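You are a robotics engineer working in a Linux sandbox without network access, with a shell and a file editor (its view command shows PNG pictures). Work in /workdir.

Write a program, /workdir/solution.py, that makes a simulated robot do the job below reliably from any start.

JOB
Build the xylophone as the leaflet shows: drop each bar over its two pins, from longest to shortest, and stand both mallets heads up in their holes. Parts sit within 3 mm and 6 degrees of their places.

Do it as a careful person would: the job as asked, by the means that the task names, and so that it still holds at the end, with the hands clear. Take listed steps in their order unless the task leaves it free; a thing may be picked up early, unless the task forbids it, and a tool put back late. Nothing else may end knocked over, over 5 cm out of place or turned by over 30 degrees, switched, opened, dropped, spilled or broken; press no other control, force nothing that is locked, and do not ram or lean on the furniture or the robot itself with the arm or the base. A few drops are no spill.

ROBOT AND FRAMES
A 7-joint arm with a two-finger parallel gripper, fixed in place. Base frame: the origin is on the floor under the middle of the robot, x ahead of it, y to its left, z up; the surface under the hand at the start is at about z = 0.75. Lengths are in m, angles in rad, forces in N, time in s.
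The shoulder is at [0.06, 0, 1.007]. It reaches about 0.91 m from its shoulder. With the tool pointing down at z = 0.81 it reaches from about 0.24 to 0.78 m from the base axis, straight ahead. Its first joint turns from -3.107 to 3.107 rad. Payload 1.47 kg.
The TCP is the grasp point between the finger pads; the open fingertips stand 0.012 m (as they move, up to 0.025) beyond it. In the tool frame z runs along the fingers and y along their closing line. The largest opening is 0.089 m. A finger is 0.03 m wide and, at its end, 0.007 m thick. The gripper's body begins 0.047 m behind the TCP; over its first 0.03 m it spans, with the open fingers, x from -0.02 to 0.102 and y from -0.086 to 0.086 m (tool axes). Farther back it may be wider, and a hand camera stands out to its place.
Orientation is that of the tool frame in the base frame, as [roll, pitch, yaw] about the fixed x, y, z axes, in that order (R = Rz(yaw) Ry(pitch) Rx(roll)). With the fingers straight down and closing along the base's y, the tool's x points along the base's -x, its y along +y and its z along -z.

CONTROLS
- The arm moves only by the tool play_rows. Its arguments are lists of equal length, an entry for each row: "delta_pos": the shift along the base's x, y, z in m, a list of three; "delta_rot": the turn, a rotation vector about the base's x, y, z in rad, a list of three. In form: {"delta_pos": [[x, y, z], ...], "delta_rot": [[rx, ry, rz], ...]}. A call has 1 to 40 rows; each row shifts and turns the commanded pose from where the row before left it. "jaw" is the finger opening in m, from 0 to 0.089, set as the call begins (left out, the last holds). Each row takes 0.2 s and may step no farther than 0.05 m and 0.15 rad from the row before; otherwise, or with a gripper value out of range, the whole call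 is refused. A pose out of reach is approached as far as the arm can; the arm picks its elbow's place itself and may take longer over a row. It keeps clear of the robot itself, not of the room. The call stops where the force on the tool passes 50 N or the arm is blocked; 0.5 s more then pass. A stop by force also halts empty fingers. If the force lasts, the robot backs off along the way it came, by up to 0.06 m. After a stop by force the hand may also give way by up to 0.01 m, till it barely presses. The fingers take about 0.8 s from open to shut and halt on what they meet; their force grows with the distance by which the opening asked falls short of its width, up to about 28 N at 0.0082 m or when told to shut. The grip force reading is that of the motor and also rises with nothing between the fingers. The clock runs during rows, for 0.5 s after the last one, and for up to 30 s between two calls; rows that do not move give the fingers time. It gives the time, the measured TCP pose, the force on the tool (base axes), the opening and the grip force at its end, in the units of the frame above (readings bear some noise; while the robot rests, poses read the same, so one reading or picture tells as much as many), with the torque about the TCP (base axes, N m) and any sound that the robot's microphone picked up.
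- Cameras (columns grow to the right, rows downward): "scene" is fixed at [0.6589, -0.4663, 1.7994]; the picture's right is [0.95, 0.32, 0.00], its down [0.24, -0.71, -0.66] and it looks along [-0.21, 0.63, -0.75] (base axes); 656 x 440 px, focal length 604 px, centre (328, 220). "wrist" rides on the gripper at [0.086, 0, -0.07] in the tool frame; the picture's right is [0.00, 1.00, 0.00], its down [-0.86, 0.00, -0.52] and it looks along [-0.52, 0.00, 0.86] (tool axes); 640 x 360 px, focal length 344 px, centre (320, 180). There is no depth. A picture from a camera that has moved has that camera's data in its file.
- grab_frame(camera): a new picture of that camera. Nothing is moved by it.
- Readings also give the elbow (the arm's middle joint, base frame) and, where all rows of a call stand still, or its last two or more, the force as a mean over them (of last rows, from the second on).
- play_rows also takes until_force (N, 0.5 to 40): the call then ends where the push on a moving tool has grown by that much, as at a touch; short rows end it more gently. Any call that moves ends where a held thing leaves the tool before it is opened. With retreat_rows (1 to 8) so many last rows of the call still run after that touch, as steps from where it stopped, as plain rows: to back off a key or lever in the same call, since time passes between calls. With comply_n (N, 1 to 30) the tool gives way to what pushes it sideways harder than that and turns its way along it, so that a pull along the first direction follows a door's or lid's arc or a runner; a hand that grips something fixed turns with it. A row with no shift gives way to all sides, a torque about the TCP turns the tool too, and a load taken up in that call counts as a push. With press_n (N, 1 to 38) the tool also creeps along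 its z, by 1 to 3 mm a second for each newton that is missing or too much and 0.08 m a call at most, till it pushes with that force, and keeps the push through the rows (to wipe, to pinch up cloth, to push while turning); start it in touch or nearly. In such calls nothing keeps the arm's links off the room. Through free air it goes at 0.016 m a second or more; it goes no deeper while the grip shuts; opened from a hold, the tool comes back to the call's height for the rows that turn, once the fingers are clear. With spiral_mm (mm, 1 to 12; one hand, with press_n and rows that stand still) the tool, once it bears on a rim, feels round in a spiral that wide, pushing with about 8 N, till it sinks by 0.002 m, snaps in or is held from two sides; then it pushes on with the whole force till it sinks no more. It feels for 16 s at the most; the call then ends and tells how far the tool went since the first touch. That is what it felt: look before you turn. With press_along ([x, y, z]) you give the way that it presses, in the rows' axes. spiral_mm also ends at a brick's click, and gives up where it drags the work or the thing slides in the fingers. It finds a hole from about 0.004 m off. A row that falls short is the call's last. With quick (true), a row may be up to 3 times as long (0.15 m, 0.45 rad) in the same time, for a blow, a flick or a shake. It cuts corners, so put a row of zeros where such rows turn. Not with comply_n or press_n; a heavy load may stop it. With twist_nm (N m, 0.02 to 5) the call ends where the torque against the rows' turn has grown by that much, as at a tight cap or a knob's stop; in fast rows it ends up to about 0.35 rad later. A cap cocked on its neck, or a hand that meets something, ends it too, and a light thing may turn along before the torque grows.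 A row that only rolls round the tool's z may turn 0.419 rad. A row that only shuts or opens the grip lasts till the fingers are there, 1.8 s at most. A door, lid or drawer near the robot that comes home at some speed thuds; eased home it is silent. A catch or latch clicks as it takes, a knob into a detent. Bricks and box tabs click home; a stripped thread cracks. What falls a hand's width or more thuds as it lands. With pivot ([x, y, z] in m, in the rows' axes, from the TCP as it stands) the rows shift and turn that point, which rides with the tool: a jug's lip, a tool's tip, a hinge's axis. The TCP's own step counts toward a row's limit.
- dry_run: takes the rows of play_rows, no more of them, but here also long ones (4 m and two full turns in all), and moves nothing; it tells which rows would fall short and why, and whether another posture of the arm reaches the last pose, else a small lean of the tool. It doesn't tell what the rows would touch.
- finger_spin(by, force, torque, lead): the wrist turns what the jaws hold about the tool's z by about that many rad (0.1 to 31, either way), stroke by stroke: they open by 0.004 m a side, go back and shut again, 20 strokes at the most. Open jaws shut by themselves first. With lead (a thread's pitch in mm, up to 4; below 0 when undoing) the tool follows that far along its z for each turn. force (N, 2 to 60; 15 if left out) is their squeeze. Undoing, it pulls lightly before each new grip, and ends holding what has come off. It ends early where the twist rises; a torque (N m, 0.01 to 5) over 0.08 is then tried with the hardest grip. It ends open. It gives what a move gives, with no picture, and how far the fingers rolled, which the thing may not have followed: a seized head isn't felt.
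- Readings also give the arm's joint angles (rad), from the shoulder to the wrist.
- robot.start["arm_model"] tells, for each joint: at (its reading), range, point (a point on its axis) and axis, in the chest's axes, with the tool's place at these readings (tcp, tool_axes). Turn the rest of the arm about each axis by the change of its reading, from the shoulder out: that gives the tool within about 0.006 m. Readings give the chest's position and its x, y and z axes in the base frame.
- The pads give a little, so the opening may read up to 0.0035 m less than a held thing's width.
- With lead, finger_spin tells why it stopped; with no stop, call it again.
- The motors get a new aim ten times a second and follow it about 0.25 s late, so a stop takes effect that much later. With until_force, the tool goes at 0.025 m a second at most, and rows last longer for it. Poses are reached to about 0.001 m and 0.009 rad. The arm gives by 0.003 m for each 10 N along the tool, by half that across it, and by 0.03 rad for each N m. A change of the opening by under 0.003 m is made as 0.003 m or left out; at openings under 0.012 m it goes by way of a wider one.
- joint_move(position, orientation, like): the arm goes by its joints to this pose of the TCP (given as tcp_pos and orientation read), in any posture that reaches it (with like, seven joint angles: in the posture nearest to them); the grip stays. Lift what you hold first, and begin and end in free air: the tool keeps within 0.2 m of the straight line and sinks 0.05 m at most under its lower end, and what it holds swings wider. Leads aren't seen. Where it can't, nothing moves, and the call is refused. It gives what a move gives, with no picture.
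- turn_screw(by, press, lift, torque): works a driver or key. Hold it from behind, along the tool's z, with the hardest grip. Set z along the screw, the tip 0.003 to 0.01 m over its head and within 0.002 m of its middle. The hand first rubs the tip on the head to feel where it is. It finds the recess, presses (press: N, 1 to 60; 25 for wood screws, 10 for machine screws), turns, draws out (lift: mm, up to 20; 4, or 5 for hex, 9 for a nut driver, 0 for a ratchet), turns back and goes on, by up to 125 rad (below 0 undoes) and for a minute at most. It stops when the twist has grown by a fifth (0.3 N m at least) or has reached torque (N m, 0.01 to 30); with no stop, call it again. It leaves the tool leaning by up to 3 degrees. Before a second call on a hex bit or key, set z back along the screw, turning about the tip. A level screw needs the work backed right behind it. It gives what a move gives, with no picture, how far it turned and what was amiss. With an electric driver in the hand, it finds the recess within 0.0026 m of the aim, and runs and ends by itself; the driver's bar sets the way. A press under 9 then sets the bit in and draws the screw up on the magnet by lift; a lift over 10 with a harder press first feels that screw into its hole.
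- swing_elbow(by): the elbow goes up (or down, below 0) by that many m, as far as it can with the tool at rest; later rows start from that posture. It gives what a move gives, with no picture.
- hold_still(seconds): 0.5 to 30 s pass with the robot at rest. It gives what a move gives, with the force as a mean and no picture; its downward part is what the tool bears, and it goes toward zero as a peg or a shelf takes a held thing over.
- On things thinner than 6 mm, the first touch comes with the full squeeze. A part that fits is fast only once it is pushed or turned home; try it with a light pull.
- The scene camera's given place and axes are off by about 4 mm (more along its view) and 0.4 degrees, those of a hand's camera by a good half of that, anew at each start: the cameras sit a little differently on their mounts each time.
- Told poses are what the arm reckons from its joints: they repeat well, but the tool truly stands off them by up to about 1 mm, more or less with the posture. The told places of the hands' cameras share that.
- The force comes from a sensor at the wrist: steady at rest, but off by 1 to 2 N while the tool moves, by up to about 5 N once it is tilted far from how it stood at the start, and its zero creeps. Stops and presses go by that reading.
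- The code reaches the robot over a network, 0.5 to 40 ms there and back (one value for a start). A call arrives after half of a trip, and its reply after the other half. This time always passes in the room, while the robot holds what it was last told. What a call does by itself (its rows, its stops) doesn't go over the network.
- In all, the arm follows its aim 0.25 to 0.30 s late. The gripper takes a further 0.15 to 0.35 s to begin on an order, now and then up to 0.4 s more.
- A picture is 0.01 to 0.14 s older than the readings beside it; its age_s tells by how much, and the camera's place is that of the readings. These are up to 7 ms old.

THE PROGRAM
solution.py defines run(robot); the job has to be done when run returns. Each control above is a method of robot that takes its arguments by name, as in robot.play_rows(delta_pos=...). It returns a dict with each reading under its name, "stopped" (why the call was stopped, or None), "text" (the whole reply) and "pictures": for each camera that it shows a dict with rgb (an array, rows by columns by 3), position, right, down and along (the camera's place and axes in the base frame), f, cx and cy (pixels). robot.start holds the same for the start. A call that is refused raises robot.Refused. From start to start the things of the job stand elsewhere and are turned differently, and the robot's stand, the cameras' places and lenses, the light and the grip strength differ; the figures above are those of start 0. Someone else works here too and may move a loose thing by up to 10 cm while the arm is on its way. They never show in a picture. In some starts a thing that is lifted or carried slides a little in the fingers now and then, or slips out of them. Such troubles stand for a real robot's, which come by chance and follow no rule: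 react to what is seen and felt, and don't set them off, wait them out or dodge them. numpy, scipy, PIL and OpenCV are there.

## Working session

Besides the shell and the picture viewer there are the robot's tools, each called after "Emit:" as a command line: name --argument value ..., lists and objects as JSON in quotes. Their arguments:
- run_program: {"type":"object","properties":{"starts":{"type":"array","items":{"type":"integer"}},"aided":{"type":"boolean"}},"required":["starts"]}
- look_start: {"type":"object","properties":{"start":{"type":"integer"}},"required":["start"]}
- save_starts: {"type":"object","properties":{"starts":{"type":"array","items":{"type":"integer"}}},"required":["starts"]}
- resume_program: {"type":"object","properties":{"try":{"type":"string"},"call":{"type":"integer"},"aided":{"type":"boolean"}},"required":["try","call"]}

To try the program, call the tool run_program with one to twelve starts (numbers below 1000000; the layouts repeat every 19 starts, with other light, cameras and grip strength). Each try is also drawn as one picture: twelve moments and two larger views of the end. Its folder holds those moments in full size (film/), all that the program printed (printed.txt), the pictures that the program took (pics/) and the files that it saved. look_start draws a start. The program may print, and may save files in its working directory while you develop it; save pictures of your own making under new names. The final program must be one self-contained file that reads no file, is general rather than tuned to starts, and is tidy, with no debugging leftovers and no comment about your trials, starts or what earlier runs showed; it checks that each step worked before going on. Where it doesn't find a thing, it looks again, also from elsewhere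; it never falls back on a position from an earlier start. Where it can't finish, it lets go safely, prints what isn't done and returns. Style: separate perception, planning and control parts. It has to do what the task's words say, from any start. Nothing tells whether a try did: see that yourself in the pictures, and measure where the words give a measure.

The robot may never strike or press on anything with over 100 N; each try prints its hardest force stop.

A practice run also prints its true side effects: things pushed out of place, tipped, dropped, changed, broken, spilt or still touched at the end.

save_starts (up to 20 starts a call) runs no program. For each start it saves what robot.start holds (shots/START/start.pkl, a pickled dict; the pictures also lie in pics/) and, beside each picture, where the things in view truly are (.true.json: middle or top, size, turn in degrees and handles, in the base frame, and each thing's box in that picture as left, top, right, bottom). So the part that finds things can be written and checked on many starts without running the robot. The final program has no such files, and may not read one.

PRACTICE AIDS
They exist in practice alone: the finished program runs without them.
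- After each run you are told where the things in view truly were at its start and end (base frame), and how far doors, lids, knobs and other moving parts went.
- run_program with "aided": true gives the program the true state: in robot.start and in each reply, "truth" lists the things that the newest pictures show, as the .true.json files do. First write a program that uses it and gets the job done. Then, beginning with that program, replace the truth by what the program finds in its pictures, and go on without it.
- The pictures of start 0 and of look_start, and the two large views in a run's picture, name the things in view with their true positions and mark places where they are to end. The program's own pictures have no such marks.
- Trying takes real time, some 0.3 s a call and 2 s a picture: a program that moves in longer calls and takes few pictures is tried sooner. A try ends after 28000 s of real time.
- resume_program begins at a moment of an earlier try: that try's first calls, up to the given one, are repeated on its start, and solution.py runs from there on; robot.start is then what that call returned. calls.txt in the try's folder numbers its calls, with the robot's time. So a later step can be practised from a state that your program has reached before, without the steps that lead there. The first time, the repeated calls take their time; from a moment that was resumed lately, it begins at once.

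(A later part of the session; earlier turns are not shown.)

```bash
cd /workdir; cat src/e_job.py
```

```text
# =============================================================================
# The job
# =============================================================================

ATTEMPTS = 6


class Workshop:
    """Finds the frame and the loose parts, and remembers where they were last seen."""

    def __init__(self, arm):
        self.arm, self.reach = arm, arm.reach
        self.frame = None
        self.loose_bars = {}
        self.filled = []
        self.finds = []     # the places at which parts have lain

    def set_filled(self, slots):
        self.filled = slots
        self.reach.heads = [(self.frame @ slot.pose).place(MALLET.HEAD) for slot in slots if slot.model is MALLET]

    @property
    def travel_z(self):
        tall = self.arm.load is MALLET or any(slot.model is MALLET for slot in self.filled)
        return SAFE_Z if tall else CARRY_Z

    @property
    def low_z(self):
        """The least height for a close look."""
        return max(CARRY_Z, self.travel_z - 0.08)

    def built(self, frame=None):
        """The solids of the bars and mallets that are in their places."""
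        return [box for slot in self.filled for box in solids_at(slot.model, (frame or self.frame) @ slot.pose)]

    def obstacles(self):
        return (solids_at(FRAME, self.frame) + self.built()
                + [box for bar, pose in self.loose_bars.items() for box in solids_at(bar, pose)])

    def view_from(self, tool):
        """The wrist camera's view from a pose, or None if the arm doesn't get there."""
        if tool is None:
            return None
        load = self.arm.load
        try:
            self.arm.travel(tool, max(self.travel_z, min(SAFE_Z, tool.t[2])), **({} if load else {"jaw": Hand.OPEN}))
        except self.arm.setbacks:
            if load is not self.arm.load:
                raise
            return None
        return self.arm.wrist_view()

    def survey(self, targets):
        """Looks at each target from a safe height; yields the target and the view."""
        seen = []
        for target in targets:
            if all(np.linalg.norm(target - other) > 0.05 for other in seen):
                seen.append(target)
                view = self.view_from(look_pose(self.reach, target, 0.3, lowest=SAFE_Z))
                if view is not None:
                    yield target, view

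    def all_around(self, bearing, radii=(0.42, 0.68)):
        """Targets that cover what the arm can reach, from a bearing outward."""
        for swing, radius in itertools.product((0, 0.45, -0.45, 0.9, -0.9, 1.35, -1.35), radii):
            if abs(bearing + swing) < 2.6:
                yield at_z(self.reach.shoulder + radius * turn((bearing + swing) * Z)[:, 0], LYING_Z)

    # ---- the frame ----

    def frame_in(self, view, centre, radius, least):
        """The frame's pose, if at least that share of its outline is to be seen."""
        guesses = ([self.frame] if self.frame else []) + frame_guesses(view, centre, radius, self.filled)
        fits = [fit_frame(guess, [view.behind(self.built(guess))]) for guess in guesses]
        shares = [support(FRAME, pose, [view.behind(self.built(pose))])["all"] for pose in fits]
        note("frame", np.array(shares))
        return fits[int(np.argmax(shares))] if max(shares, default=0) > least else None

    def frame_hints(self):
        """Where to look for the frame: where it was, where the scene camera shows it, all around."""
        if self.frame is not None:
            yield self.frame.t
        for target in self.all_around(0.6):
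            pose = self.frame_in(self.arm.scene_view(), self.reach.shoulder, 0.9, 0.4)
            if pose is not None:
                yield pose.t
            yield target

    def find_frame(self):
        for target, view in self.survey(self.frame_hints()):
            pose = self.frame_in(view.behind(self.arm.load_solids()), target, 0.4, 0.62)
            if pose is not None:
                self.frame = pose
                return
        raise Setback("the frame isn't to be seen")

    def frame_views(self, lowest, distance):
        """Views of the frame with the hand turned three ways."""
        for swing, pitch in ((1.5, 0), (0, 0.5), (-1.5, 0)):
            target = self.frame.place(0.045 * Z)
            tool = looking_at(target, self.reach.bearing(target) + swing, pitch, distance)
            view = self.view_from(self.reach.raised(tool, lowest))
            if view is not None:
                yield view

    def calibrate(self):
        """Learns how the wrist camera sits on its mount."""
        views = [*self.frame_views(CARRY_Z, 0.26), *itertools.islice(self.frame_views(CARRY_Z - 0.01, 0.17), 1)]
        frame, mount_error, shares = calibrate_mount(self.frame, views)
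        note("calibrated", frame, Pose().offset(mount_error), shares)
        if len(shares) < 3 or min(shares) < 0.45:
            raise Setback("the views of the frame don't agree")
        self.frame, self.arm.mount_error = frame, mount_error

    def track_frame(self, view, hidden=()):
        """Refines the frame's pose from a near view; tells whether it still stands there."""
        pose = follow_frame(self.frame, view.behind([*self.built(), *hidden]))
        note("track", pose and self.frame.offset(pose), support(FRAME, pose or self.frame, [view.behind([*self.built(), *hidden])]))
        self.frame = pose or self.frame
        return pose is not None

    def around(self, slot, view):
        """The view with the block and the other mallet in the way of the slot's part."""
        others = [box for other in self.filled if other is not slot and other.model is MALLET
                  for box in solids_at(MALLET, self.frame @ other.pose)]
        return view.behind([FRAME.screens[0].at(self.frame), *others], 0)

    def sits(self, slot, view):
        """Whether the view shows the slot's part in its place."""
        return shows_in_place(self.around(slot, view), slot.model, self.frame @ slot.pose)

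    def missing(self, slots):
        """Those of the slots whose parts aren't seen in their places from any side."""
        self.find_frame()
        for view in self.frame_views(SAFE_Z, 0.38):
            self.track_frame(view)
            slots = [slot for slot in slots if not self.sits(slot, view)]
            if not slots:
                break
        return slots

    def leans(self):
        """For each standing mallet, how far its head is off upright."""
        middle = self.frame.place((FRAME.SOCKET_X, 0, 0.1))
        views = [self.view_from(look_pose(self.reach, middle, 0.24, aside, SAFE_Z)) for aside in (0.08, -0.08)]
        views = [view for view in views if view and self.track_frame(view)]
        if not views:
            raise Setback("the mallets aren't to be seen")
        return [(slot, lean_of([self.around(slot, view) for view in views], self.frame @ slot.pose))
                for slot in self.filled if slot.model is MALLET]

    # ---- loose parts ----

    def part_hints(self, model, last_seen):
        """Where to look for a part: where it was, where the scene camera shows its like, all around."""
        yield from (at_z(point, LYING_Z) for point in last_seen)
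        for others in (self.finds[-2:], [self.frame.place(FRAME.PIN_TOP * Z)]):
            yield from self.scene_hints(model) + others
        yield from self.finds + [pose.t for pose in self.loose_bars.values()]
        yield from self.all_around(self.reach.bearing(self.frame.t))

    def scene_hints(self, model):
        """Where the scene camera seems to show a part. Of two mallets, the one by the sockets has to go first."""
        scene, centre = self.arm.scene_view(), at_z(self.frame.t, LYING_Z)
        if model is not MALLET:
            return [pose.t for pose in bar_guesses(scene, model, centre, 0.65)[:2]]
        places = [pose.place(MALLET.MIDDLE) for pose in mallet_guesses(scene, centre, 0.65, 0.003)[:3]]
        loose = len(SLOTS) - len(self.filled)
        return sorted(places[:loose], key=lambda place: -self.frame.local(place)[0]) + places[loose:]

    def locate(self, model, last_seen):
        """The exact pose of a loose part. The hand goes low only where the part is known to be."""
        known = self.loose_bars.pop(model, None)
        pose = known and self.measure(model, known.t, self.low_z)
        if pose:
            return pose
        for target, view in self.survey(self.part_hints(model, last_seen + ([known.t] if known else []))):
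            for lead in leads(view, model, target)[:2]:
                rough = self.measure(model, lead, SAFE_Z)
                if rough:
                    return self.measure(model, rough.place(model.MIDDLE), self.low_z) or rough
        raise Setback("it isn't to be seen")

    def measure(self, model, target, lowest):
        """The part's pose if two views of the place show it; other bars there are noted."""
        views = [self.view_from(look_pose(self.reach, target, 0.24, aside, lowest)) for aside in (0.05, -0.05)]
        if None in views:
            return None
        if model is MALLET:
            pose = mallet_from_two_views(views, target)
        else:
            found = bars_from_two_views(views, target, set(BARS) - {slot.model for slot in self.filled})
            pose = found.pop(model, None)
            self.loose_bars.update(found)
        note("measure", model.name, target, lowest, pose)
        return pose


class Builder:
    """Takes the parts one by one to their places and checks each."""

    def __init__(self, robot):
        self.arm = Arm(robot)
        self.reach = self.arm.reach
        self.shop = Workshop(self.arm)
        self.last_seen = []     # where the part of this step has been
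        self.tried = []         # the tool poses at which it has been reached for

    def build(self):
        """Fills the slots in their order, then looks the work over and mends it."""
        shop = self.shop
        if not self.persist("finding the frame", self.get_ready):
            return
        for _ in range(2):
            for slot in plan_order(self.reach, shop.frame):
                if slot not in shop.filled and not self.persist(slot.name, self.fill, slot):
                    return
            self.persist("looking it over", self.look_over)
            if len(shop.filled) == len(SLOTS):
                self.persist("setting the mallets upright", self.right_mallets)
                return

    def persist(self, name, step, *arguments):
        """Tries a step till it works; tells whether it did."""
        self.last_seen, self.tried = [], []
        for _ in range(ATTEMPTS):
            try:
                step(*arguments)
                print(f"{name}: done")
                return True
            except self.arm.setbacks as setback:
                print(f"{name}: {setback}")
                if self.tried:
                    self.last_seen.insert(0, self.arm.pose.t)
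                self.free_hand()
        return False

    def get_ready(self):
        self.shop.find_frame()
        self.shop.calibrate()

    def look_over(self):
        missing = self.shop.missing(self.shop.filled)
        self.shop.set_filled([slot for slot in self.shop.filled if slot not in missing])

    def fill(self, slot):
        """Fetches the slot's part and puts it in, unless an earlier attempt has left it there."""
        shop = self.shop
        if not self.tried or shop.missing([slot]):
            pose = shop.locate(slot.model, self.last_seen)
            if not is_at(slot.model, pose, shop.frame @ slot.pose):
                self.take(slot.model, pose)
                (self.stand_mallet if slot.model is MALLET else self.lay_bar)(slot)
        shop.set_filled(shop.filled + [slot])

    # ---- taking and putting down ----

    def take(self, model, pose):
        """Grips a loose part and lifts it."""
        arm, shop = self.arm, self.shop
        self.last_seen = [pose.place(model.MIDDLE)]
        shop.finds += self.last_seen
        grasp = plan_grasp(self.reach, model, pose, shop.obstacles(), self.tried)
        if grasp is None:
            raise Setback("there is no way to grip it")
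        note("grasp", model.name, pose, np.degrees(tool_angles(grasp.tool.R)), grasp.jaw, grasp.tool.t)
        arm.travel(backed_off(grasp.tool), shop.travel_z, [grasp.tool], jaw=grasp.jaw)
        now = still_there(arm.wrist_view(), model, pose)
        if now is None:
            raise Setback("it has been moved")
        tool = now @ pose.inverse() @ grasp.tool
        self.tried.append(tool)
        if arm.feel(backed_off(tool, 0.02), step=0.005) or arm.feel(tool, step=0.002):
            note("touched", arm.pose.local(tool.t))
            if arm.pose.local(tool.t)[2] > 0.0045:
                arm.play([backed_off(arm.aim, 0.02)])
                raise Setback("a finger met something")
            arm.move(arm.aim.shifted(0.0006 * Z))
        arm.grip(model, now)
        note("gripped", arm.jaw, now.offset(arm.load_pose))
        arm.move(arm.aim.shifted(0.02 * Z), step=0.01)

    def free_hand(self):
        """Lays down what the hand holds, and takes the hand up."""
        arm = self.arm
        for attempt in range(3):
            try:
                if arm.load:
                    self.lay_down(self.bare_spot() if attempt == 0 else None)
                elif arm.pose.t[2] < CARRY_Z:
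                    arm.release(0.005)
                arm.rise(self.shop.travel_z)
                return
            except arm.setbacks as setback:
                print(f"putting down: {setback}")

    def bare_spot(self):
        """A tool pose that lays the load on bare table, or None."""
        arm, shop = self.arm, self.shop
        middle = arm.in_hand.nudged(np.r_[arm.load.MIDDLE, 0, 0, 0])
        for target, view in shop.survey(shop.all_around(self.reach.bearing(self.tried[-1].t), (0.48,))):
            tool = plan_lay_down(self.reach, bare_places(view.behind(arm.load_solids(), 0.005), target),
                                 middle, shop.obstacles())
            if tool is not None:
                return tool
        return None

    def lay_down(self, tool):
        """Lowers the load at that tool pose, or else where it was taken, till it touches; lets go."""
        arm, tool = self.arm, tool or self.tried[-1]
        arm.travel(tool.shifted((0.1 if arm.load is MALLET else 0.05) * Z), self.shop.travel_z, [tool])
        arm.feel(tool.shifted(-0.008 * Z), force=2.5, step=0.003)
        arm.release(0.012)
        self.last_seen = [tool.t]

    def see_load(self):
        """Measures how the load sits in the fingers; gives the view."""
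        arm = self.arm
        view = arm.wrist_view()
        held = held_part(view, arm.load, arm.load_pose, arm.pose)
        if held is None:
            raise Setback("it has shifted too far in the fingers")
        note("held", arm.load_pose.offset(held), support(arm.load, held, [view]))
        arm.load_pose = held
        return view

    def line_up(self, slot, height):
        """Brings the load that high over its slot and looks at both; gives the pose that it is to have."""
        arm, shop = self.arm, self.shop
        for _ in range(3):
            goal = plan_place(self.reach, slot.model, shop.frame @ slot.pose, arm.in_hand, shop.obstacles())
            if goal is None:
                raise Setback("its place is out of reach")
            note("place", np.degrees(tool_angles(arm.tool_for(goal).R)))
            place, hover = shop.frame.inverse() @ goal, arm.tool_for(goal).shifted(height * Z)
            step = arm.aim.offset(hover)
            if np.linalg.norm(step[:3]) > 0.025 or np.linalg.norm(step[3:]) > 0.3:
                arm.travel(self.reach.raised(hover, shop.travel_z), shop.travel_z, [hover, arm.tool_for(goal)])
            if arm.feel(hover, force=6, step=0.005):
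                note("touched on the way down", arm.pose.t - hover.t)
                arm.move(arm.aim.shifted(0.012 * Z))
            if shop.track_frame(self.see_load(), arm.load_solids()):
                return shop.frame @ place
            shop.find_frame()
        raise Setback("the frame isn't where it was seen")

    # ---- bars ----

    def lay_bar(self, slot):
        arm, shop = self.arm, self.shop
        if abs(arm.jaw - Bar.WIDTH) > 0.0012:
            raise Setback("it sits askew in the fingers")
        if not any(self.thread_bar(slot, offset) for offset in TRIAL_OFFSETS):
            raise Setback("it doesn't go over its pins")
        arm.release(0.005)
        arm.move(arm.aim.shifted(0.02 * Z), step=0.01)
        arm.rise(arm.aim.t[2] + 0.06)
        view = arm.wrist_view()
        shop.track_frame(view, solids_at(slot.model, shop.frame @ slot.pose))
        if not shop.sits(slot, view):
            raise Setback("it doesn't lie on its seat")

    def thread_bar(self, slot, offset):
        """Lowers the bar over its pins; tells whether both have gone into the holes."""
        arm, pins = self.arm, FRAME.PIN_TOP - FRAME.FELT_TOP
        seat = self.line_up(slot, pins + 0.012)
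        tool = arm.tool_for(seat).shifted(offset)
        end = tool.shifted(release_height(tool, seat) * Z)
        arm.feel(tool.shifted((pins + 0.005) * Z), end, force=4)
        note("lowered", arm.pose.t - end.t, end.t[2] - tool.t[2], arm.reading["contact_force"])
        if arm.pose.t[2] - end.t[2] < 0.003:
            held = held_part(arm.wrist_view(), arm.load, arm.load_pose, arm.pose)
            note("down", held and arm.load_pose.offset(held))
            if held is None or held.tilt < 0.1:
                return True
        arm.move(tool.shifted((pins + 0.012) * Z), step=0.01)
        return False

    # ---- mallets ----

    def stand_mallet(self, slot):
        arm, shop = self.arm, self.shop
        if Hand.view_margin(arm.in_hand.t) < Hand.LEAST_MARGIN:
            raise Setback("it has to be laid down and taken anew")
        if not any(self.sink_mallet(slot, 0.6 * offset) for offset in TRIAL_OFFSETS):
            raise Setback("it doesn't go into its hole")
        arm.release(0.02)
        arm.move(backed_off(arm.aim, 0.07), step=0.015)
        view = arm.wrist_view()
        shop.track_frame(view, solids_at(MALLET, shop.frame @ slot.pose))
        arm.rise(SAFE_Z)
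        if not shop.sits(slot, view):
            raise Setback("it doesn't stand in its hole")

    def sink_mallet(self, slot, offset):
        """Lowers the mallet into its socket; tells whether it is well inside."""
        arm = self.arm
        stand = self.touch_block(self.line_up(slot, SOCKET.DEPTH + 0.012))
        tool = arm.tool_for(stand).shifted(offset)
        arm.move(arm.aim.shifted(0.004 * Z), tool.shifted((SOCKET.DEPTH + 0.004) * Z), step=0.005)
        arm.feel(tool.shifted(0.006 * Z), force=8)
        if arm.pose.t[2] - tool.t[2] < 0.008:
            arm.feel(tool.shifted(-0.004 * Z), force=4, step=0.001)
        note("lowered", arm.pose.t - tool.t, arm.reading["contact_force"])
        if arm.pose.t[2] - tool.t[2] < SOCKET.DEPTH / 2:
            return True
        arm.move(tool.shifted((SOCKET.DEPTH + 0.012) * Z), step=0.01)
        return False

    def touch_block(self, stand):
        """Rests the tip beside the socket, where one picture shows just how far apart they are.

        Gives the pose of the mallet in that socket.
        """
        arm, rim = self.arm, stand.t + SOCKET.DEPTH * Z
        across = unit(arm.tool_for(stand).R[:, 1] * (1, 1, 0))
        outward = rim - self.shop.frame.place(FRAME.SOCKET_X * X)
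        beside = arm.tool_for(stand).shifted(np.copysign(0.014, across @ outward) * across + SOCKET.DEPTH * Z)
        if not arm.feel(beside.shifted(0.009 * Z), step=0.004):
            if not arm.feel(beside.shifted(-0.01 * Z), step=0.001):
                raise Setback("its tip doesn't meet the block")
        note("probe", arm.pose.t - beside.t)
        view = arm.wrist_view()
        held = held_part(view, MALLET, arm.load_pose, arm.pose)
        note("at the touch", held and arm.load_pose.offset(held))
        note("by the touch", arm.load_pose.offset(with_tip_at_height(held or arm.load_pose, view, rim[2], arm.pose)))
        arm.load_pose = with_tip_at_height(held or arm.load_pose, view, rim[2], arm.pose)
        return stand.shifted(socket_centre(view.behind(arm.load_solids(), 0), rim) - rim)

    def right_mallets(self):
        """Brings a mallet that leans in its socket upright, by closing the fingers round its head."""
        arm, shop = self.arm, self.shop
        for _ in range(3):
            slot, lean = max(shop.leans(), key=lambda entry: np.linalg.norm(entry[1]))
            if np.linalg.norm(lean) < 0.003:
                return
            tool = plan_righting(self.reach, (shop.frame @ slot.pose).place(MALLET.HEAD), lean)
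            if tool is None:
                break
            arm.travel(backed_off(tool, 0.03), SAFE_Z, [tool], jaw=0.046)
            if not arm.feel(tool):
                arm.set_jaw(2 * MALLET.HEAD_RADIUS + 0.001)
                arm.set_jaw(0.036)
            arm.move(backed_off(tool, 0.03), step=0.01)
            arm.rise(SAFE_Z)
        print("A mallet leans a little in its hole.")


def run(robot):
    builder = Builder(robot)
    try:
        builder.build()
    except Exception as error:
        note(__import__("traceback").format_exc())
        print(f"Stopped by an error: {error!r}")
    builder.free_hand()
    undone = [slot.name for slot in SLOTS if slot not in builder.shop.filled]
    print("Not done: " + ", ".join(undone) if undone else "The xylophone is built.")
```

```bash
cd /workdir; cat dev/showlog.py dev/lib.py dev/build.py dev/ed.py; cat runs/014_start3/notes.txt | cut -c1-220 | head -150
```

```text
import pickle,sys,glob
d=glob.glob(f'/workdir/runs/{sys.argv[1]}*')[0]
st,log=pickle.load(open(d+'/log.pkl','rb'))
import numpy as np
for i in range(int(sys.argv[2]),int(sys.argv[3])+1):
    n,kw,r=log[i-1]
    k={a:(np.round(np.sum(b,0),4).tolist(),len(b)) if a.startswith('delta') else b for a,b in kw.items()}
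    print('#',i,n,k)
    print('    ',(r if isinstance(r,str) else ' | '.join(l for l in r['text'].split('\n') if not l.startswith(('chest','joints allow','elbow','torque','orient','joint ang'))))[:330])
import glob, pickle, json, sys, os, time
src=''.join(open(f).read() for f in sorted(glob.glob('/workdir/src/[a-e]_*.py')))
import re; src=re.sub(r'^( *)note\(.*',r'\1pass',src,flags=re.M) if not os.environ.get('NOTES') else src
exec(compile(src,'sol','exec'),globals())
np.set_printoptions(precision=4,suppress=True,linewidth=170,legacy='1.25')
def toolpose(r): return Pose(Rotation.from_euler('xyz',r['orientation']).as_matrix(),r['tcp_pos'])
def logviews(path,mount=Pose()):
    out=[]
    for tag,r,st in pickle.load(open(path,'rb')):
        if 'wrist' in r['pictures']:
            out.append(View(r['pictures']['wrist'],[b.grown(0.001).at(toolpose(st)) for b in Hand.fingers(st['grip_width'])],mount)); out[-1].tool=toolpose(st)
    return out
def draw(view,items,sc=2):
    im=cv2.resize(view.image[:,:,::-1].astype(np.uint8),None,fx=sc,fy=sc,interpolation=cv2.INTER_CUBIC)
    for model,pose in items:
        m=match_edges(view,model,pose,2)
        for p,ok in zip(view.project(pose.place(m.point)),m.found&(abs(m.miss)<1)):
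            cv2.circle(im,tuple(np.round((p+.5)*sc-.5).astype(int).tolist()),1,(0,255,0) if ok else (0,0,255),-1)
    return im
def rd(d): return {k:round(float(v),2) for k,v in sorted(d.items())}
def desc(p): return f'{p.t} yaw {np.degrees(heading(p.R[:,0])):.2f} tilt {np.degrees(p.tilt):.2f}'
def truth(s,cam='scene'): return json.load(open(f'/workdir/shots/{s}/pics/000_{cam}.true.json'))['things']
def start(s): return pickle.load(open(f'/workdir/shots/{s}/start.pkl','rb'))
def note(*a): pass
class Run:
    def __init__(s,prefix):
        s.dir=glob.glob(f'/workdir/runs/{prefix}')[0]; s.start,s.log=pickle.load(open(s.dir+'/log.pkl','rb'))
        s.files=[f for f in sorted(glob.glob(s.dir+'/pics/*.png'),key=lambda f:int(os.path.basename(f).split('_')[0])) if not os.path.basename(f).startswith('000')]
        s.pics=[]; last=s.start
        for n,kw,r in s.log:
            if n=='grab_frame': s.pics.append((kw['camera'],r['pictures'][kw['camera']],last))
            elif isinstance(r,dict) and 'tcp_pos' in r: last=r
        assert len(s.files)==len(s.pics),(len(s.files),len(s.pics))
    def view(s,p,mount=Pose()):
        cam,pic,r=s.pics[p-1]; pic=dict(pic,rgb=cv2.imread(s.files[p-1])[:,:,::-1])
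        if cam=='scene': return View(pic)
        v=View(pic,[b.grown(0.001).at(toolpose(r)) for b in Hand.fingers(r['grip_width'])],mount); v.tool=toolpose(r); return v
    def calibrated(s,first=3):
        fr=None
        v=s.view(first-1); g=frame_guesses(v,v.camera.t+v.camera.R[:,2]*(.77-v.camera.t[2])/v.camera.R[2,2],.4,[]); fits=[fit_frame(x,[v]) for x in g]
        fr=max(fits,key=lambda f:support(FRAME,f,[v])['all'])
        views=[s.view(k) for k in range(first,first+4)]
        s.frame,s.mount,s.q=calibrate_mount(fr,views); return [s.view(k,s.mount) for k in range(first,first+4)]
import glob,sys,re
src=''.join(open(f).read() for f in sorted(glob.glob('/workdir/src/[a-e]_*.py')))
if '--exp' in sys.argv: src+=open(sys.argv[-1]).read()
if '--log' in sys.argv or '--exp' in sys.argv: src+=open('/workdir/dev/devtail.py').read()
else: src=re.sub(r'^ *note\(.*\n','',src,flags=re.M)
open('/workdir/solution.py','w').write(src); compile(src,'s','exec'); print(len(src.split('\n')),'lines')
def sub(f,*pairs):
    s=open('/workdir/src/'+f).read()
    for a,b in zip(pairs[::2],pairs[1::2]):
        assert s.count(a)==1,(f,s.count(a),a)
        s=s.replace(a,b)
    open('/workdir/src/'+f,'w').write(s)
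def between(f,a,b):
    s=open('/workdir/src/'+f).read(); i=s.index(a); return s[i:s.index(b,i)]
   #1/p1 frame mm[955.3, 538.9, 955.3] deg[22.6, 17.7, 13.3]
   #4/p2 frame mm[250.0, 801.0, 159.0] deg[9.6, 4.5, 35.4]
   #11/p4 elbow [1.122, -0.73, 0.386, 2.562, 0.424, 0.798, -0.325] [1.5798, -0.6708, 0.0, 2.5755, -0.0006, 0.7367, -0.0001]
   #18/p6 calibrated [0.0546 0.4597 0.7500 yaw 87.4 pitch 0.0 roll 0.0] mm[-0.6, -0.6, 6.1] deg[-0.0, -0.1, -0.0] [0.8619, 0.8776, 0.9222, 0.747]
finding the frame: done
   #20/p7 elbow [0.97, -0.222, 0.382, 2.019, 0.089, 1.328, -0.075] [-0.1514, 0.821, 2.0327, 1.9606, -0.7156, 1.6141, 0.6131]
   #24/p8 elbow [0.548, 0.595, 1.922, 1.988, -0.728, 1.1, 0.501] [0.6902, 0.8326, 1.9455, 1.9628, -0.9668, 1.2806, 0.6444]
   #31/p10 measure red bar [-0.2521, 0.451, 0.774] 1.0500 [-0.2526 0.4510 0.7777 yaw -92.3 pitch 0.3 roll 2.2]
   #37/p12 measure red bar [-0.2526, 0.451, 0.7777] 0.8850 [-0.2522 0.4513 0.7773 yaw -92.3 pitch 0.1 roll -1.4]
   #37/p12 grasp red bar [-0.2522 0.4513 0.7773 yaw -92.3 pitch 0.1 roll -1.4] [87.6882, -0.1281, 1.3983] 0.0400 [-0.2522, 0.4434, 0.7913]
   #40/p13 pre mm[0.0, 0.5, 0.0] deg[0.0, 0.0, -0.0] all=1.00 end=1.00 hole=1.00 side=1.00
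   #43/p13 gripped 0.0279 mm[-0.0, -0.1, 0.0] deg[-0.1, -0.0, -0.2]
   #44/p13 place [177.397, -0.2812, -0.0147]
   #45/p13 elbow [-0.093, 0.906, 2.044, 1.953, -0.785, 1.674, 0.667] [1.4001, -0.2012, 0.0, 2.0164, -0.0006, 1.3265, 0.0003]
red bar: it found no way there; nothing moved
   #56/p15 frame [0.9468, 0.2126, 0.9468, 0.2029, 0.0564, 0.158, 0.0766]
   #59/p16 track mm[0.8, 0.1, -0.3] deg[0.0, -0.0, -0.0] all=0.92 block=1.00 felt=0.94 pin=0.77 plate=0.99 socket=1.00
   #59/p16 in place red bar mm[-0.6, 1.0, -0.3] deg[-0.2, -0.9, -1.1] all=0.29 end=0.00 hole=0.70 side=0.20
   #59/p16 elbow [0.447, 0.862, 1.922, 1.698, -0.813, 1.751, -0.737] [1.7287, -0.0344, -0.0, 1.7665, -0.0008, 1.4089, -1.3541]
   #63/p17 track mm[-0.6, 0.5, 0.1] deg[-0.0, 0.0, 0.1] all=0.95 felt=1.00 pin=0.84 plate=0.99
   #63/p17 in place red bar mm[1.4, 1.9, -0.1] deg[0.1, 0.2, -1.1] all=0.26 end=0.00 hole=0.62 side=0.17
   #66/p18 track mm[0.7, -0.2, 0.3] deg[-0.0, -0.0, 0.0] all=0.96 block=1.00 felt=0.98 pin=0.88 plate=0.99 socket=1.00
   #66/p18 in place red bar mm[1.1, 0.5, 0.1] deg[0.0, 0.3, 0.1] all=0.31 end=0.00 hole=0.70 side=0.21
   #70/p19 elbow [0.888, -0.229, 0.454, 2.014, 0.106, 1.333, -0.091] [-0.4605, 0.4843, 2.1007, 1.9965, -0.419, 1.4194, 0.3622]
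   #77/p21 measure red bar [-0.0723, 0.5404, 0.774] 1.0500 [-0.0720 0.5396 0.7619 yaw 74.7 pitch -0.1 roll -0.6]
   #77/p21 elbow [-0.115, 0.326, 1.955, 1.99, -0.37, 0.944, 0.159] [0.0314, 0.4725, 1.8893, 1.9747, -0.5608, 1.0126, 0.2923]
   #84/p23 measure red bar [-0.072, 0.5396, 0.7619] 0.8850 [-0.0712 0.5399 0.7623 yaw 74.7 pitch -0.1 roll 1.5]
   #84/p23 grasp red bar [-0.0712 0.5399 0.7623 yaw 74.7 pitch -0.1 roll 1.5] [74.6719, -0.1425, 1.5264] 0.0400 [-0.073, 0.5321, 0.7763]
   #87/p24 pre mm[0.1, -0.2, -0.1] deg[-0.0, -0.1, -0.1] all=1.00 end=1.00 hole=1.00 side=1.00
   #90/p24 gripped 0.0279 mm[-0.0, -0.3, -0.0] deg[0.1, 0.0, -0.1]
   #91/p24 place [177.4359, -0.1717, 0.0021]
   #95/p25 held mm[0.5, -0.4, -0.3] deg[-0.0, -0.0, -0.1] all=0.95 hole=0.93 side=0.98
   #95/p25 track mm[-0.2, -0.5, -0.6] deg[0.0, 0.0, -0.1] all=0.81 felt=0.75 pin=0.94 plate=0.80
   #96/p25 lowered [-0.0003, 0.0003, 0.0011] 0.0079 [0.1, 0.0, -0.2]
   #98/p26 down mm[-0.2, -0.4, -0.2] deg[-0.0, 0.2, -0.0]
   #103/p27 track mm[0.0, -0.2, 0.2] deg[-0.0, 0.0, 0.0] all=0.93 felt=0.97 pin=0.82 plate=0.98
   #103/p27 in place red bar mm[0.7, -0.2, 0.4] deg[0.1, -0.5, -0.0] all=0.97 end=1.00 hole=0.93 side=1.00
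red bar: done
   #113/p31 measure orange bar [0.3347, 0.4362, 0.774] 1.0500 [0.3349 0.4368 0.7783 yaw -75.2 pitch -0.3 roll -2.4]
   #119/p33 measure orange bar [0.3349, 0.4368, 0.7783] 0.8850 [0.3354 0.4368 0.7772 yaw -75.2 pitch 0.0 roll 0.3]
   #119/p33 grasp orange bar [0.3354 0.4368 0.7772 yaw -75.2 pitch 0.0 roll 0.3] [104.7852, -0.0395, -0.3058] 0.0400 [0.3373, 0.429, 0.7912]
   #122/p34 pre mm[-0.3, 0.5, -0.1] deg[-0.0, 0.0, -0.0] all=1.00 end=1.00 hole=1.00 side=1.00
   #125/p34 gripped 0.0279 mm[-0.0, -0.4, 0.0] deg[-0.2, -0.0, -0.3]
   #126/p34 place [177.3662, 0.1435, 0.0356]
   #130/p35 held mm[-0.3, 0.6, -0.2] deg[-0.0, -0.2, -0.1] all=1.00 hole=1.00 side=1.00
   #130/p35 track mm[0.2, 0.1, -0.4] deg[-0.0, -0.0, -0.0] all=0.81 felt=0.82 pin=0.97 plate=0.69
   #131/p35 lowered [0.0003, 0.0009, 0.0009] 0.0079 [0.0, 0.1, -0.2]
   #133/p36 down mm[0.1, -0.1, 0.1] deg[0.0, -0.0, 0.0]
   #138/p37 track mm[0.1, -0.1, 0.1] deg[0.0, 0.0, 0.0] all=0.94 felt=0.92 pin=0.90 plate=1.00
   #138/p37 in place orange bar mm[-0.0, -0.9, 0.4] deg[0.0, -0.2, 0.5] all=0.98 end=1.00 hole=0.95 side=1.00
orange bar: done
   #139/p37 elbow [-0.564, 0.415, 2.157, 2.0, -0.347, 1.391, 0.304] [-0.1514, 0.821, 2.0327, 1.9606, -0.7156, 1.6141, 0.6131]
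   #146/p39 measure yellow bar [-0.3585, 0.4551, 0.7772] 0.8850 [-0.3581 0.4552 0.7779 yaw 87.7 pitch -0.2 roll 0.3]
   #146/p39 grasp yellow bar [-0.3581 0.4552 0.7779 yaw 87.7 pitch -0.2 roll 0.3] [87.6803, -0.1986, 0.3046] 0.0400 [-0.3584, 0.4473, 0.792]
   #149/p40 pre mm[0.2, -0.3, -0.3] deg[0.0, -0.3, -0.0] all=1.00 end=1.00 hole=1.00 side=1.00
   #152/p40 gripped 0.0279 mm[0.0, -0.1, 0.0] deg[-0.2, 0.0, 0.1]
   #153/p40 place [177.3775, 0.2785, 0.0324]
   #154/p40 elbow [-0.239, 0.703, 2.032, 1.974, -0.616, 1.538, 0.532] [1.4001, -0.2012, 0.0, 2.0164, -0.0006, 1.3265, 0.0003]
yellow bar: it found no way there; nothing moved
   #155/p40 elbow [-0.239, 0.703, 2.032, 1.974, -0.616, 1.538, 0.532] [-0.151, 0.8211, 2.0327, 1.9604, -0.7154, 1.6145, 0.6134]
   #166/p42 frame [0.8665, 0.8665, 0.1235, 0.4838, 0.0846, 0.3402, 0.0867]
   #169/p43 track mm[-0.1, -0.2, 0.2] deg[0.0, -0.0, -0.0] all=0.88 block=1.00 felt=0.96 pin=0.80 plate=0.63 socket=1.00
   #169/p43 in place yellow bar mm[-0.1, -0.0, -0.1] deg[0.0, -0.3, -0.4] all=0.24 end=0.00 hole=0.72 side=0.04
   #169/p43 elbow [0.449, 0.864, 1.915, 1.7, -0.808, 1.744, -0.737] [1.7282, -0.0322, 0.0, 1.7659, 0.0004, 1.408, -1.3544]
   #173/p44 track mm[-0.0, 0.6, -0.2] deg[-0.0, 0.0, 0.1] all=0.87 felt=0.99 pin=0.84 plate=0.63
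   #173/p44 in place yellow bar mm[0.7, -0.2, 0.2] deg[-0.0, -0.2, -0.1] all=0.29 end=0.50 hole=0.72 side=0.03
   #176/p45 track mm[0.5, 0.0, 0.3] deg[-0.0, -0.0, -0.0] all=0.89 block=1.00 felt=0.96 pin=0.89 plate=0.54 socket=1.00
   #176/p45 in place yellow bar mm[-1.0, 0.2, 0.0] deg[0.1, -1.4, -0.7] all=0.26 end=0.08 hole=0.70 side=0.12
   #176/p45 elbow [0.7, -0.047, 0.721, 1.772, 0.031, 1.401, 1.328] [1.4384, -0.0331, -0.0, 1.7665, -0.0002, 1.4084, 1.3548]
   #181/p46 elbow [1.185, -0.204, 0.194, 2.018, 0.037, 1.326, -0.033] [-0.4605, 0.4843, 2.1007, 1.9965, -0.419, 1.4194, 0.3622]
   #188/p48 measure yellow bar [-0.0627, 0.4448, 0.774] 1.0500 [-0.0625 0.4442 0.7629 yaw -90.0 pitch 0.1 roll -1.1]
   #194/p50 measure yellow bar [-0.0625, 0.4442, 0.7629] 0.8850 [-0.0621 0.4446 0.7628 yaw -90.1 pitch 0.0 roll -0.2]
   #194/p50 grasp yellow bar [-0.0621 0.4446 0.7628 yaw -90.1 pitch 0.0 roll -0.2] [89.9484, -0.0166, 0.1708] 0.0400 [-0.0621, 0.4366, 0.7768]
   #197/p51 pre mm[-0.5, 0.5, -0.4] deg[-0.0, 0.3, -0.0] all=1.00 end=1.00 hole=1.00 side=1.00
   #200/p51 gripped 0.0279 mm[-0.0, -0.3, -0.0] deg[0.1, 0.0, -0.0]
   #201/p51 place [177.4336, 0.03, -0.0155]
   #205/p52 held mm[0.4, 0.6, -2.9] deg[0.0, -1.5, -0.1] all=1.00 hole=1.00 side=1.00
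   #205/p52 track mm[0.1, -0.8, -0.5] deg[0.0, 0.0, -0.2] all=0.76 felt=0.90 pin=0.89 plate=0.48
   #206/p52 lowered [-0.0, -0.0002, 0.0004] 0.0062 [0.2, -0.1, -0.3]
   #208/p53 down mm[-0.0, -0.0, -0.1] deg[0.0, -0.0, -0.1]
   #213/p54 track mm[-0.4, 0.1, 0.2] deg[-0.0, 0.0, 0.1] all=0.93 felt=0.95 pin=0.85 plate=1.00
   #213/p54 in place yellow bar mm[-0.0, 0.1, 0.6] deg[-0.0, -0.3, 0.9] all=0.99 end=1.00 hole=0.97 side=1.00
yellow bar: done
   #219/p56 measure green bar [0.4374, 0.464, 0.776] 0.8850 [0.4376 0.4643 0.7766 yaw -75.2 pitch 0.0 roll -0.3]
   #219/p56 grasp green bar [0.4376 0.4643 0.7766 yaw -75.2 pitch 0.0 roll -0.3] [104.7987, -0.0412, 0.2983] 0.0400 [0.4397, 0.4566, 0.7906]
   #222/p57 pre mm[-0.2, 0.6, 0.2] deg[0.0, -0.0, -0.0] all=1.00 end=1.00 hole=1.00 side=1.00
   #225/p57 gripped 0.0279 mm[-0.0, 0.4, 0.0] deg[0.1, -0.0, 0.0]
   #226/p57 place [177.3442, -0.0943, 0.0431]
   #230/p58 held mm[-0.2, 0.5, 0.2] deg[0.0, -0.1, -0.2] all=0.99 hole=1.00 side=0.97
   #230/p58 track mm[0.1, 0.2, -0.2] deg[-0.0, -0.0, 0.0] all=0.88 felt=0.92 pin=0.90 plate=0.56
   #231/p58 lowered [0.0005, -0.0001, 0.0008] 0.0080 [0.0, -0.2, -0.6]
   #233/p59 down mm[0.3, 0.2, -0.1] deg[-0.0, 0.0, -0.0]
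   #238/p60 track mm[0.4, -0.0, 0.2] deg[0.0, -0.0, 0.0] all=0.93 block=1.00 felt=0.91 pin=0.92 plate=1.00
   #238/p60 in place green bar mm[-0.5, 0.2, 0.3] deg[0.0, -0.2, -0.4] all=0.98 end=1.00 hole=0.97 side=0.99
green bar: done
   #239/p60 elbow [0.45, -0.384, 0.942, 2.005, 0.314, 1.381, -1.806] [0.0146, 0.8208, 2.0331, 1.9613, -0.7135, 1.6126, -0.9194]
   #246/p62 measure teal bar [-0.1986, 0.4498, 0.7787] 0.8850 [-0.1994 0.4493 0.7779 yaw 87.7 pitch -0.0 roll 0.7]
   #246/p62 grasp teal bar [-0.1994 0.4493 0.7779 yaw 87.7 pitch -0.0 roll 0.7] [87.7424, -0.0376, 0.6794] 0.0400 [-0.1995, 0.4414, 0.7919]
   #249/p63 pre mm[0.3, -0.5, -0.4] deg[-0.0, -0.2, -0.1] all=1.00 end=1.00 hole=1.00 side=1.00
   #252/p63 gripped 0.0279 mm[-0.0, 0.5, 0.0] deg[0.2, -0.0, 0.1]
   #253/p63 place [177.3803, 0.1874, -0.0228]
   #257/p64 held mm[-0.1, -0.6, -2.7] deg[0.0, 1.5, -0.1] all=1.00 hole=1.00 side=1.00
   #257/p64 track mm[0.0, 0.0, -0.1] deg[-0.0, 0.0, -0.0] all=0.81 block=1.00 felt=0.75 pin=0.88
   #258/p64 lowered [-0.0001, 0.0007, 0.0002] 0.0052 [0.1, 0.0, -0.2]
   #260/p65 down mm[-0.1, -0.2, -0.1] deg[-0.0, 0.0, -0.1]
   #265/p66 track mm[-0.2, 0.1, 0.1] deg[0.0, -0.0, 0.0] all=0.93 block=1.00 felt=0.92 pin=0.86 plate=1.00 socket=1.00
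   #265/p66 in place teal bar mm[-0.8, -0.4, 0.2] deg[-0.0, -0.1, -0.5] all=0.99 end=1.00 hole=0.97 side=1.00
teal bar: done
   #271/p68 measure blue bar [0.2839, 0.4235, 0.7768] 0.8850 [0.2842 0.4235 0.7774 yaw -75.2 pitch -0.1 roll 0.2]
   #271/p68 grasp blue bar [0.2842 0.4235 0.7774 yaw -75.2 pitch -0.1 roll 0.2] [104.7931, 0.1493, -0.1503] 0.0400 [0.2862, 0.4157, 0.7914]
   #274/p69 pre mm[-0.3, 0.4, -0.2] deg[0.0, 0.0, -0.0] all=1.00 end=1.00 hole=1.00 side=1.00
   #277/p69 gripped 0.0279 mm[0.0, 0.2, -0.0] deg[-0.1, -0.0, -0.1]
   #278/p69 place [177.3781, 0.0455, -0.0076]
   #282/p70 held mm[0.0, 0.3, -0.2] deg[-0.0, -0.3, -0.2] all=0.99 end=1.00 hole=1.00 side=0.97
   #282/p70 track mm[-0.1, 0.1, 0.1] deg[-0.0, 0.0, -0.0] all=0.90 block=1.00 felt=0.72 pin=0.94 socket=1.00
   #283/p70 lowered [-0.0006, 0.0008, 0.0005] 0.0067 [0.1, 0.0, -0.2]
   #285/p71 down mm[0.0, 0.1, 0.2] deg[-0.0, -0.1, 0.1]
   #290/p72 track mm[0.2, -0.1, -0.0] deg[-0.0, 0.0, 0.0] all=0.95 block=1.00 felt=0.90 pin=0.92 socket=1.00
   #290/p72 in place blue bar mm[0.7, -0.3, 0.3] deg[0.0, -0.1, 0.9] all=0.98 end=1.00 hole=0.95 side=1.00
blue bar: done
   #291/p72 elbow [-0.482, 0.469, 2.11, 1.997, -0.403, 1.412, 0.351] [-0.1514, 0.821, 2.0327, 1.9606, -0.7156, 1.6141, 0.6131]
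   #298/p74 measure purple bar [-0.305, 0.4537, 0.7783] 0.8850 [-0.3053 0.4534 0.7772 yaw -92.3 pitch 0.2 roll -1.7]
   #298/p74 grasp purple bar [-0.3053 0.4534 0.7772 yaw -92.3 pitch 0.2 roll -1.7] [87.7235, -0.1553, 1.6828] 0.0400 [-0.3052, 0.4454, 0.7912]
   #301/p75 pre mm[-0.0, 0.5, -0.3] deg[0.0, 0.1, -0.1] all=1.00 end=1.00 hole=1.00 side=1.00
   #304/p75 gripped 0.0279 mm[0.0, -0.2, 0.0] deg[-0.1, 0.0, 0.0]
   #305/p75 place [177.3813, -0.1774, 0.0329]
   #309/p76 held mm[-0.3, 0.7, -2.6] deg[0.0, -1.4, -0.3] all=0.99 end=1.00 hole=1.00 side=0.97
   #309/p76 track mm[0.1, 0.2, 0.1] deg[-0.0, 0.0, -0.0] all=0.92 block=1.00 felt=0.79 pin=0.56 socket=1.00
   #310/p76 lowered [-0.0001, 0.0009, -0.0007] 0.0057 [0.4, 0.0, -0.2]
   #312/p77 down mm[-0.0, -0.3, 0.1] deg[0.0, -0.1, 0.0]
   #317/p78 track mm[-0.0, -0.0, 0.0] deg[0.0, -0.0, -0.0] all=0.96 block=1.00 felt=0.88 pin=0.91 socket=1.00
   #317/p78 in place purple bar mm[0.1, 0.5, 0.0] deg[0.1, 0.1, -0.9] all=0.99 end=1.00 hole=0.97 side=1.00
purple bar: done
   #323/p80 measure pink bar [0.3862, 0.4506, 0.7764] 0.8850 [0.3864 0.4504 0.7772 yaw -75.2 pitch -0.2 roll 0.1]
   #323/p80 grasp pink bar [0.3864 0.4504 0.7772 yaw -75.2 pitch -0.2 roll 0.1] [104.7939, 0.1597, -0.0694] 0.0400 [0.3885, 0.4426, 0.7912]
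   #326/p81 pre mm[-0.3, 0.5, -0.0] deg[-0.0, -0.2, -0.0] all=1.00 end=1.00 hole=1.00 side=1.00
   #329/p81 gripped 0.0279 mm[0.0, -0.2, 0.0] deg[-0.0, 0.0, 0.1]
   #330/p81 place [177.333, 0.2964, 0.0133]
   #334/p82 held mm[-0.1, 0.8, -0.3] deg[0.0, -0.1, -0.2] all=1.00 end=1.00 hole=1.00 side=1.00
   #334/p82 track mm[-0.0, 0.2, 0.1] deg[-0.0, -0.0, 0.0] all=0.97 block=1.00 pin=0.62 socket=1.00
   #335/p82 lowered [0.0006, 0.0001, -0.0005] 0.0082 [0.2, 0.0, 0.0]
   #337/p83 down mm[0.1, -0.0, -0.1] deg[0.0, 0.0, -0.0]
   #342/p84 track mm[-0.0, -0.1, -0.2] deg[0.0, 0.0, -0.0] all=0.96 block=1.00 felt=0.88 pin=0.72 socket=1.00
   #342/p84 in place pink bar mm[-0.2, -0.3, 0.3] deg[-0.0, -0.2, -0.1] all=0.99 end=1.00 hole=0.97 side=1.00
pink bar: done
   #352/p88 measure mallet [0.3885, 0.3245, 0.7746] 1.0500 [0.3067 0.3027 0.7750 yaw -165.1 pitch 0.7 roll 0.0]
   #358/p90 measure mallet [0.3888, 0.3245, 0.7739] 0.8850 [0.3072 0.3025 0.7752 yaw -165.2 pitch 0.5 roll 0.0]
   #358/p90 grasp mallet [0.3072 0.3025 0.7752 yaw -165.2 pitch 0.5 roll 0.0] [-165.1521, 46.3121, 0.0] 0.0260 [0.3929, 0.3253, 0.7876]
   #359/p90 elbow [-1.038, 0.644, 2.044, 1.984, -0.565, 1.496, 0.489] [0.6604, -0.2012, 0.0, 2.0164, -0.0006, 1.3265, 0.0003]
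   #363/p91 pre mm[-0.4, -0.6, 0.1] deg[-0.0, 0.1, 0.1] all=1.00 shaft=1.00 tip=1.00
```

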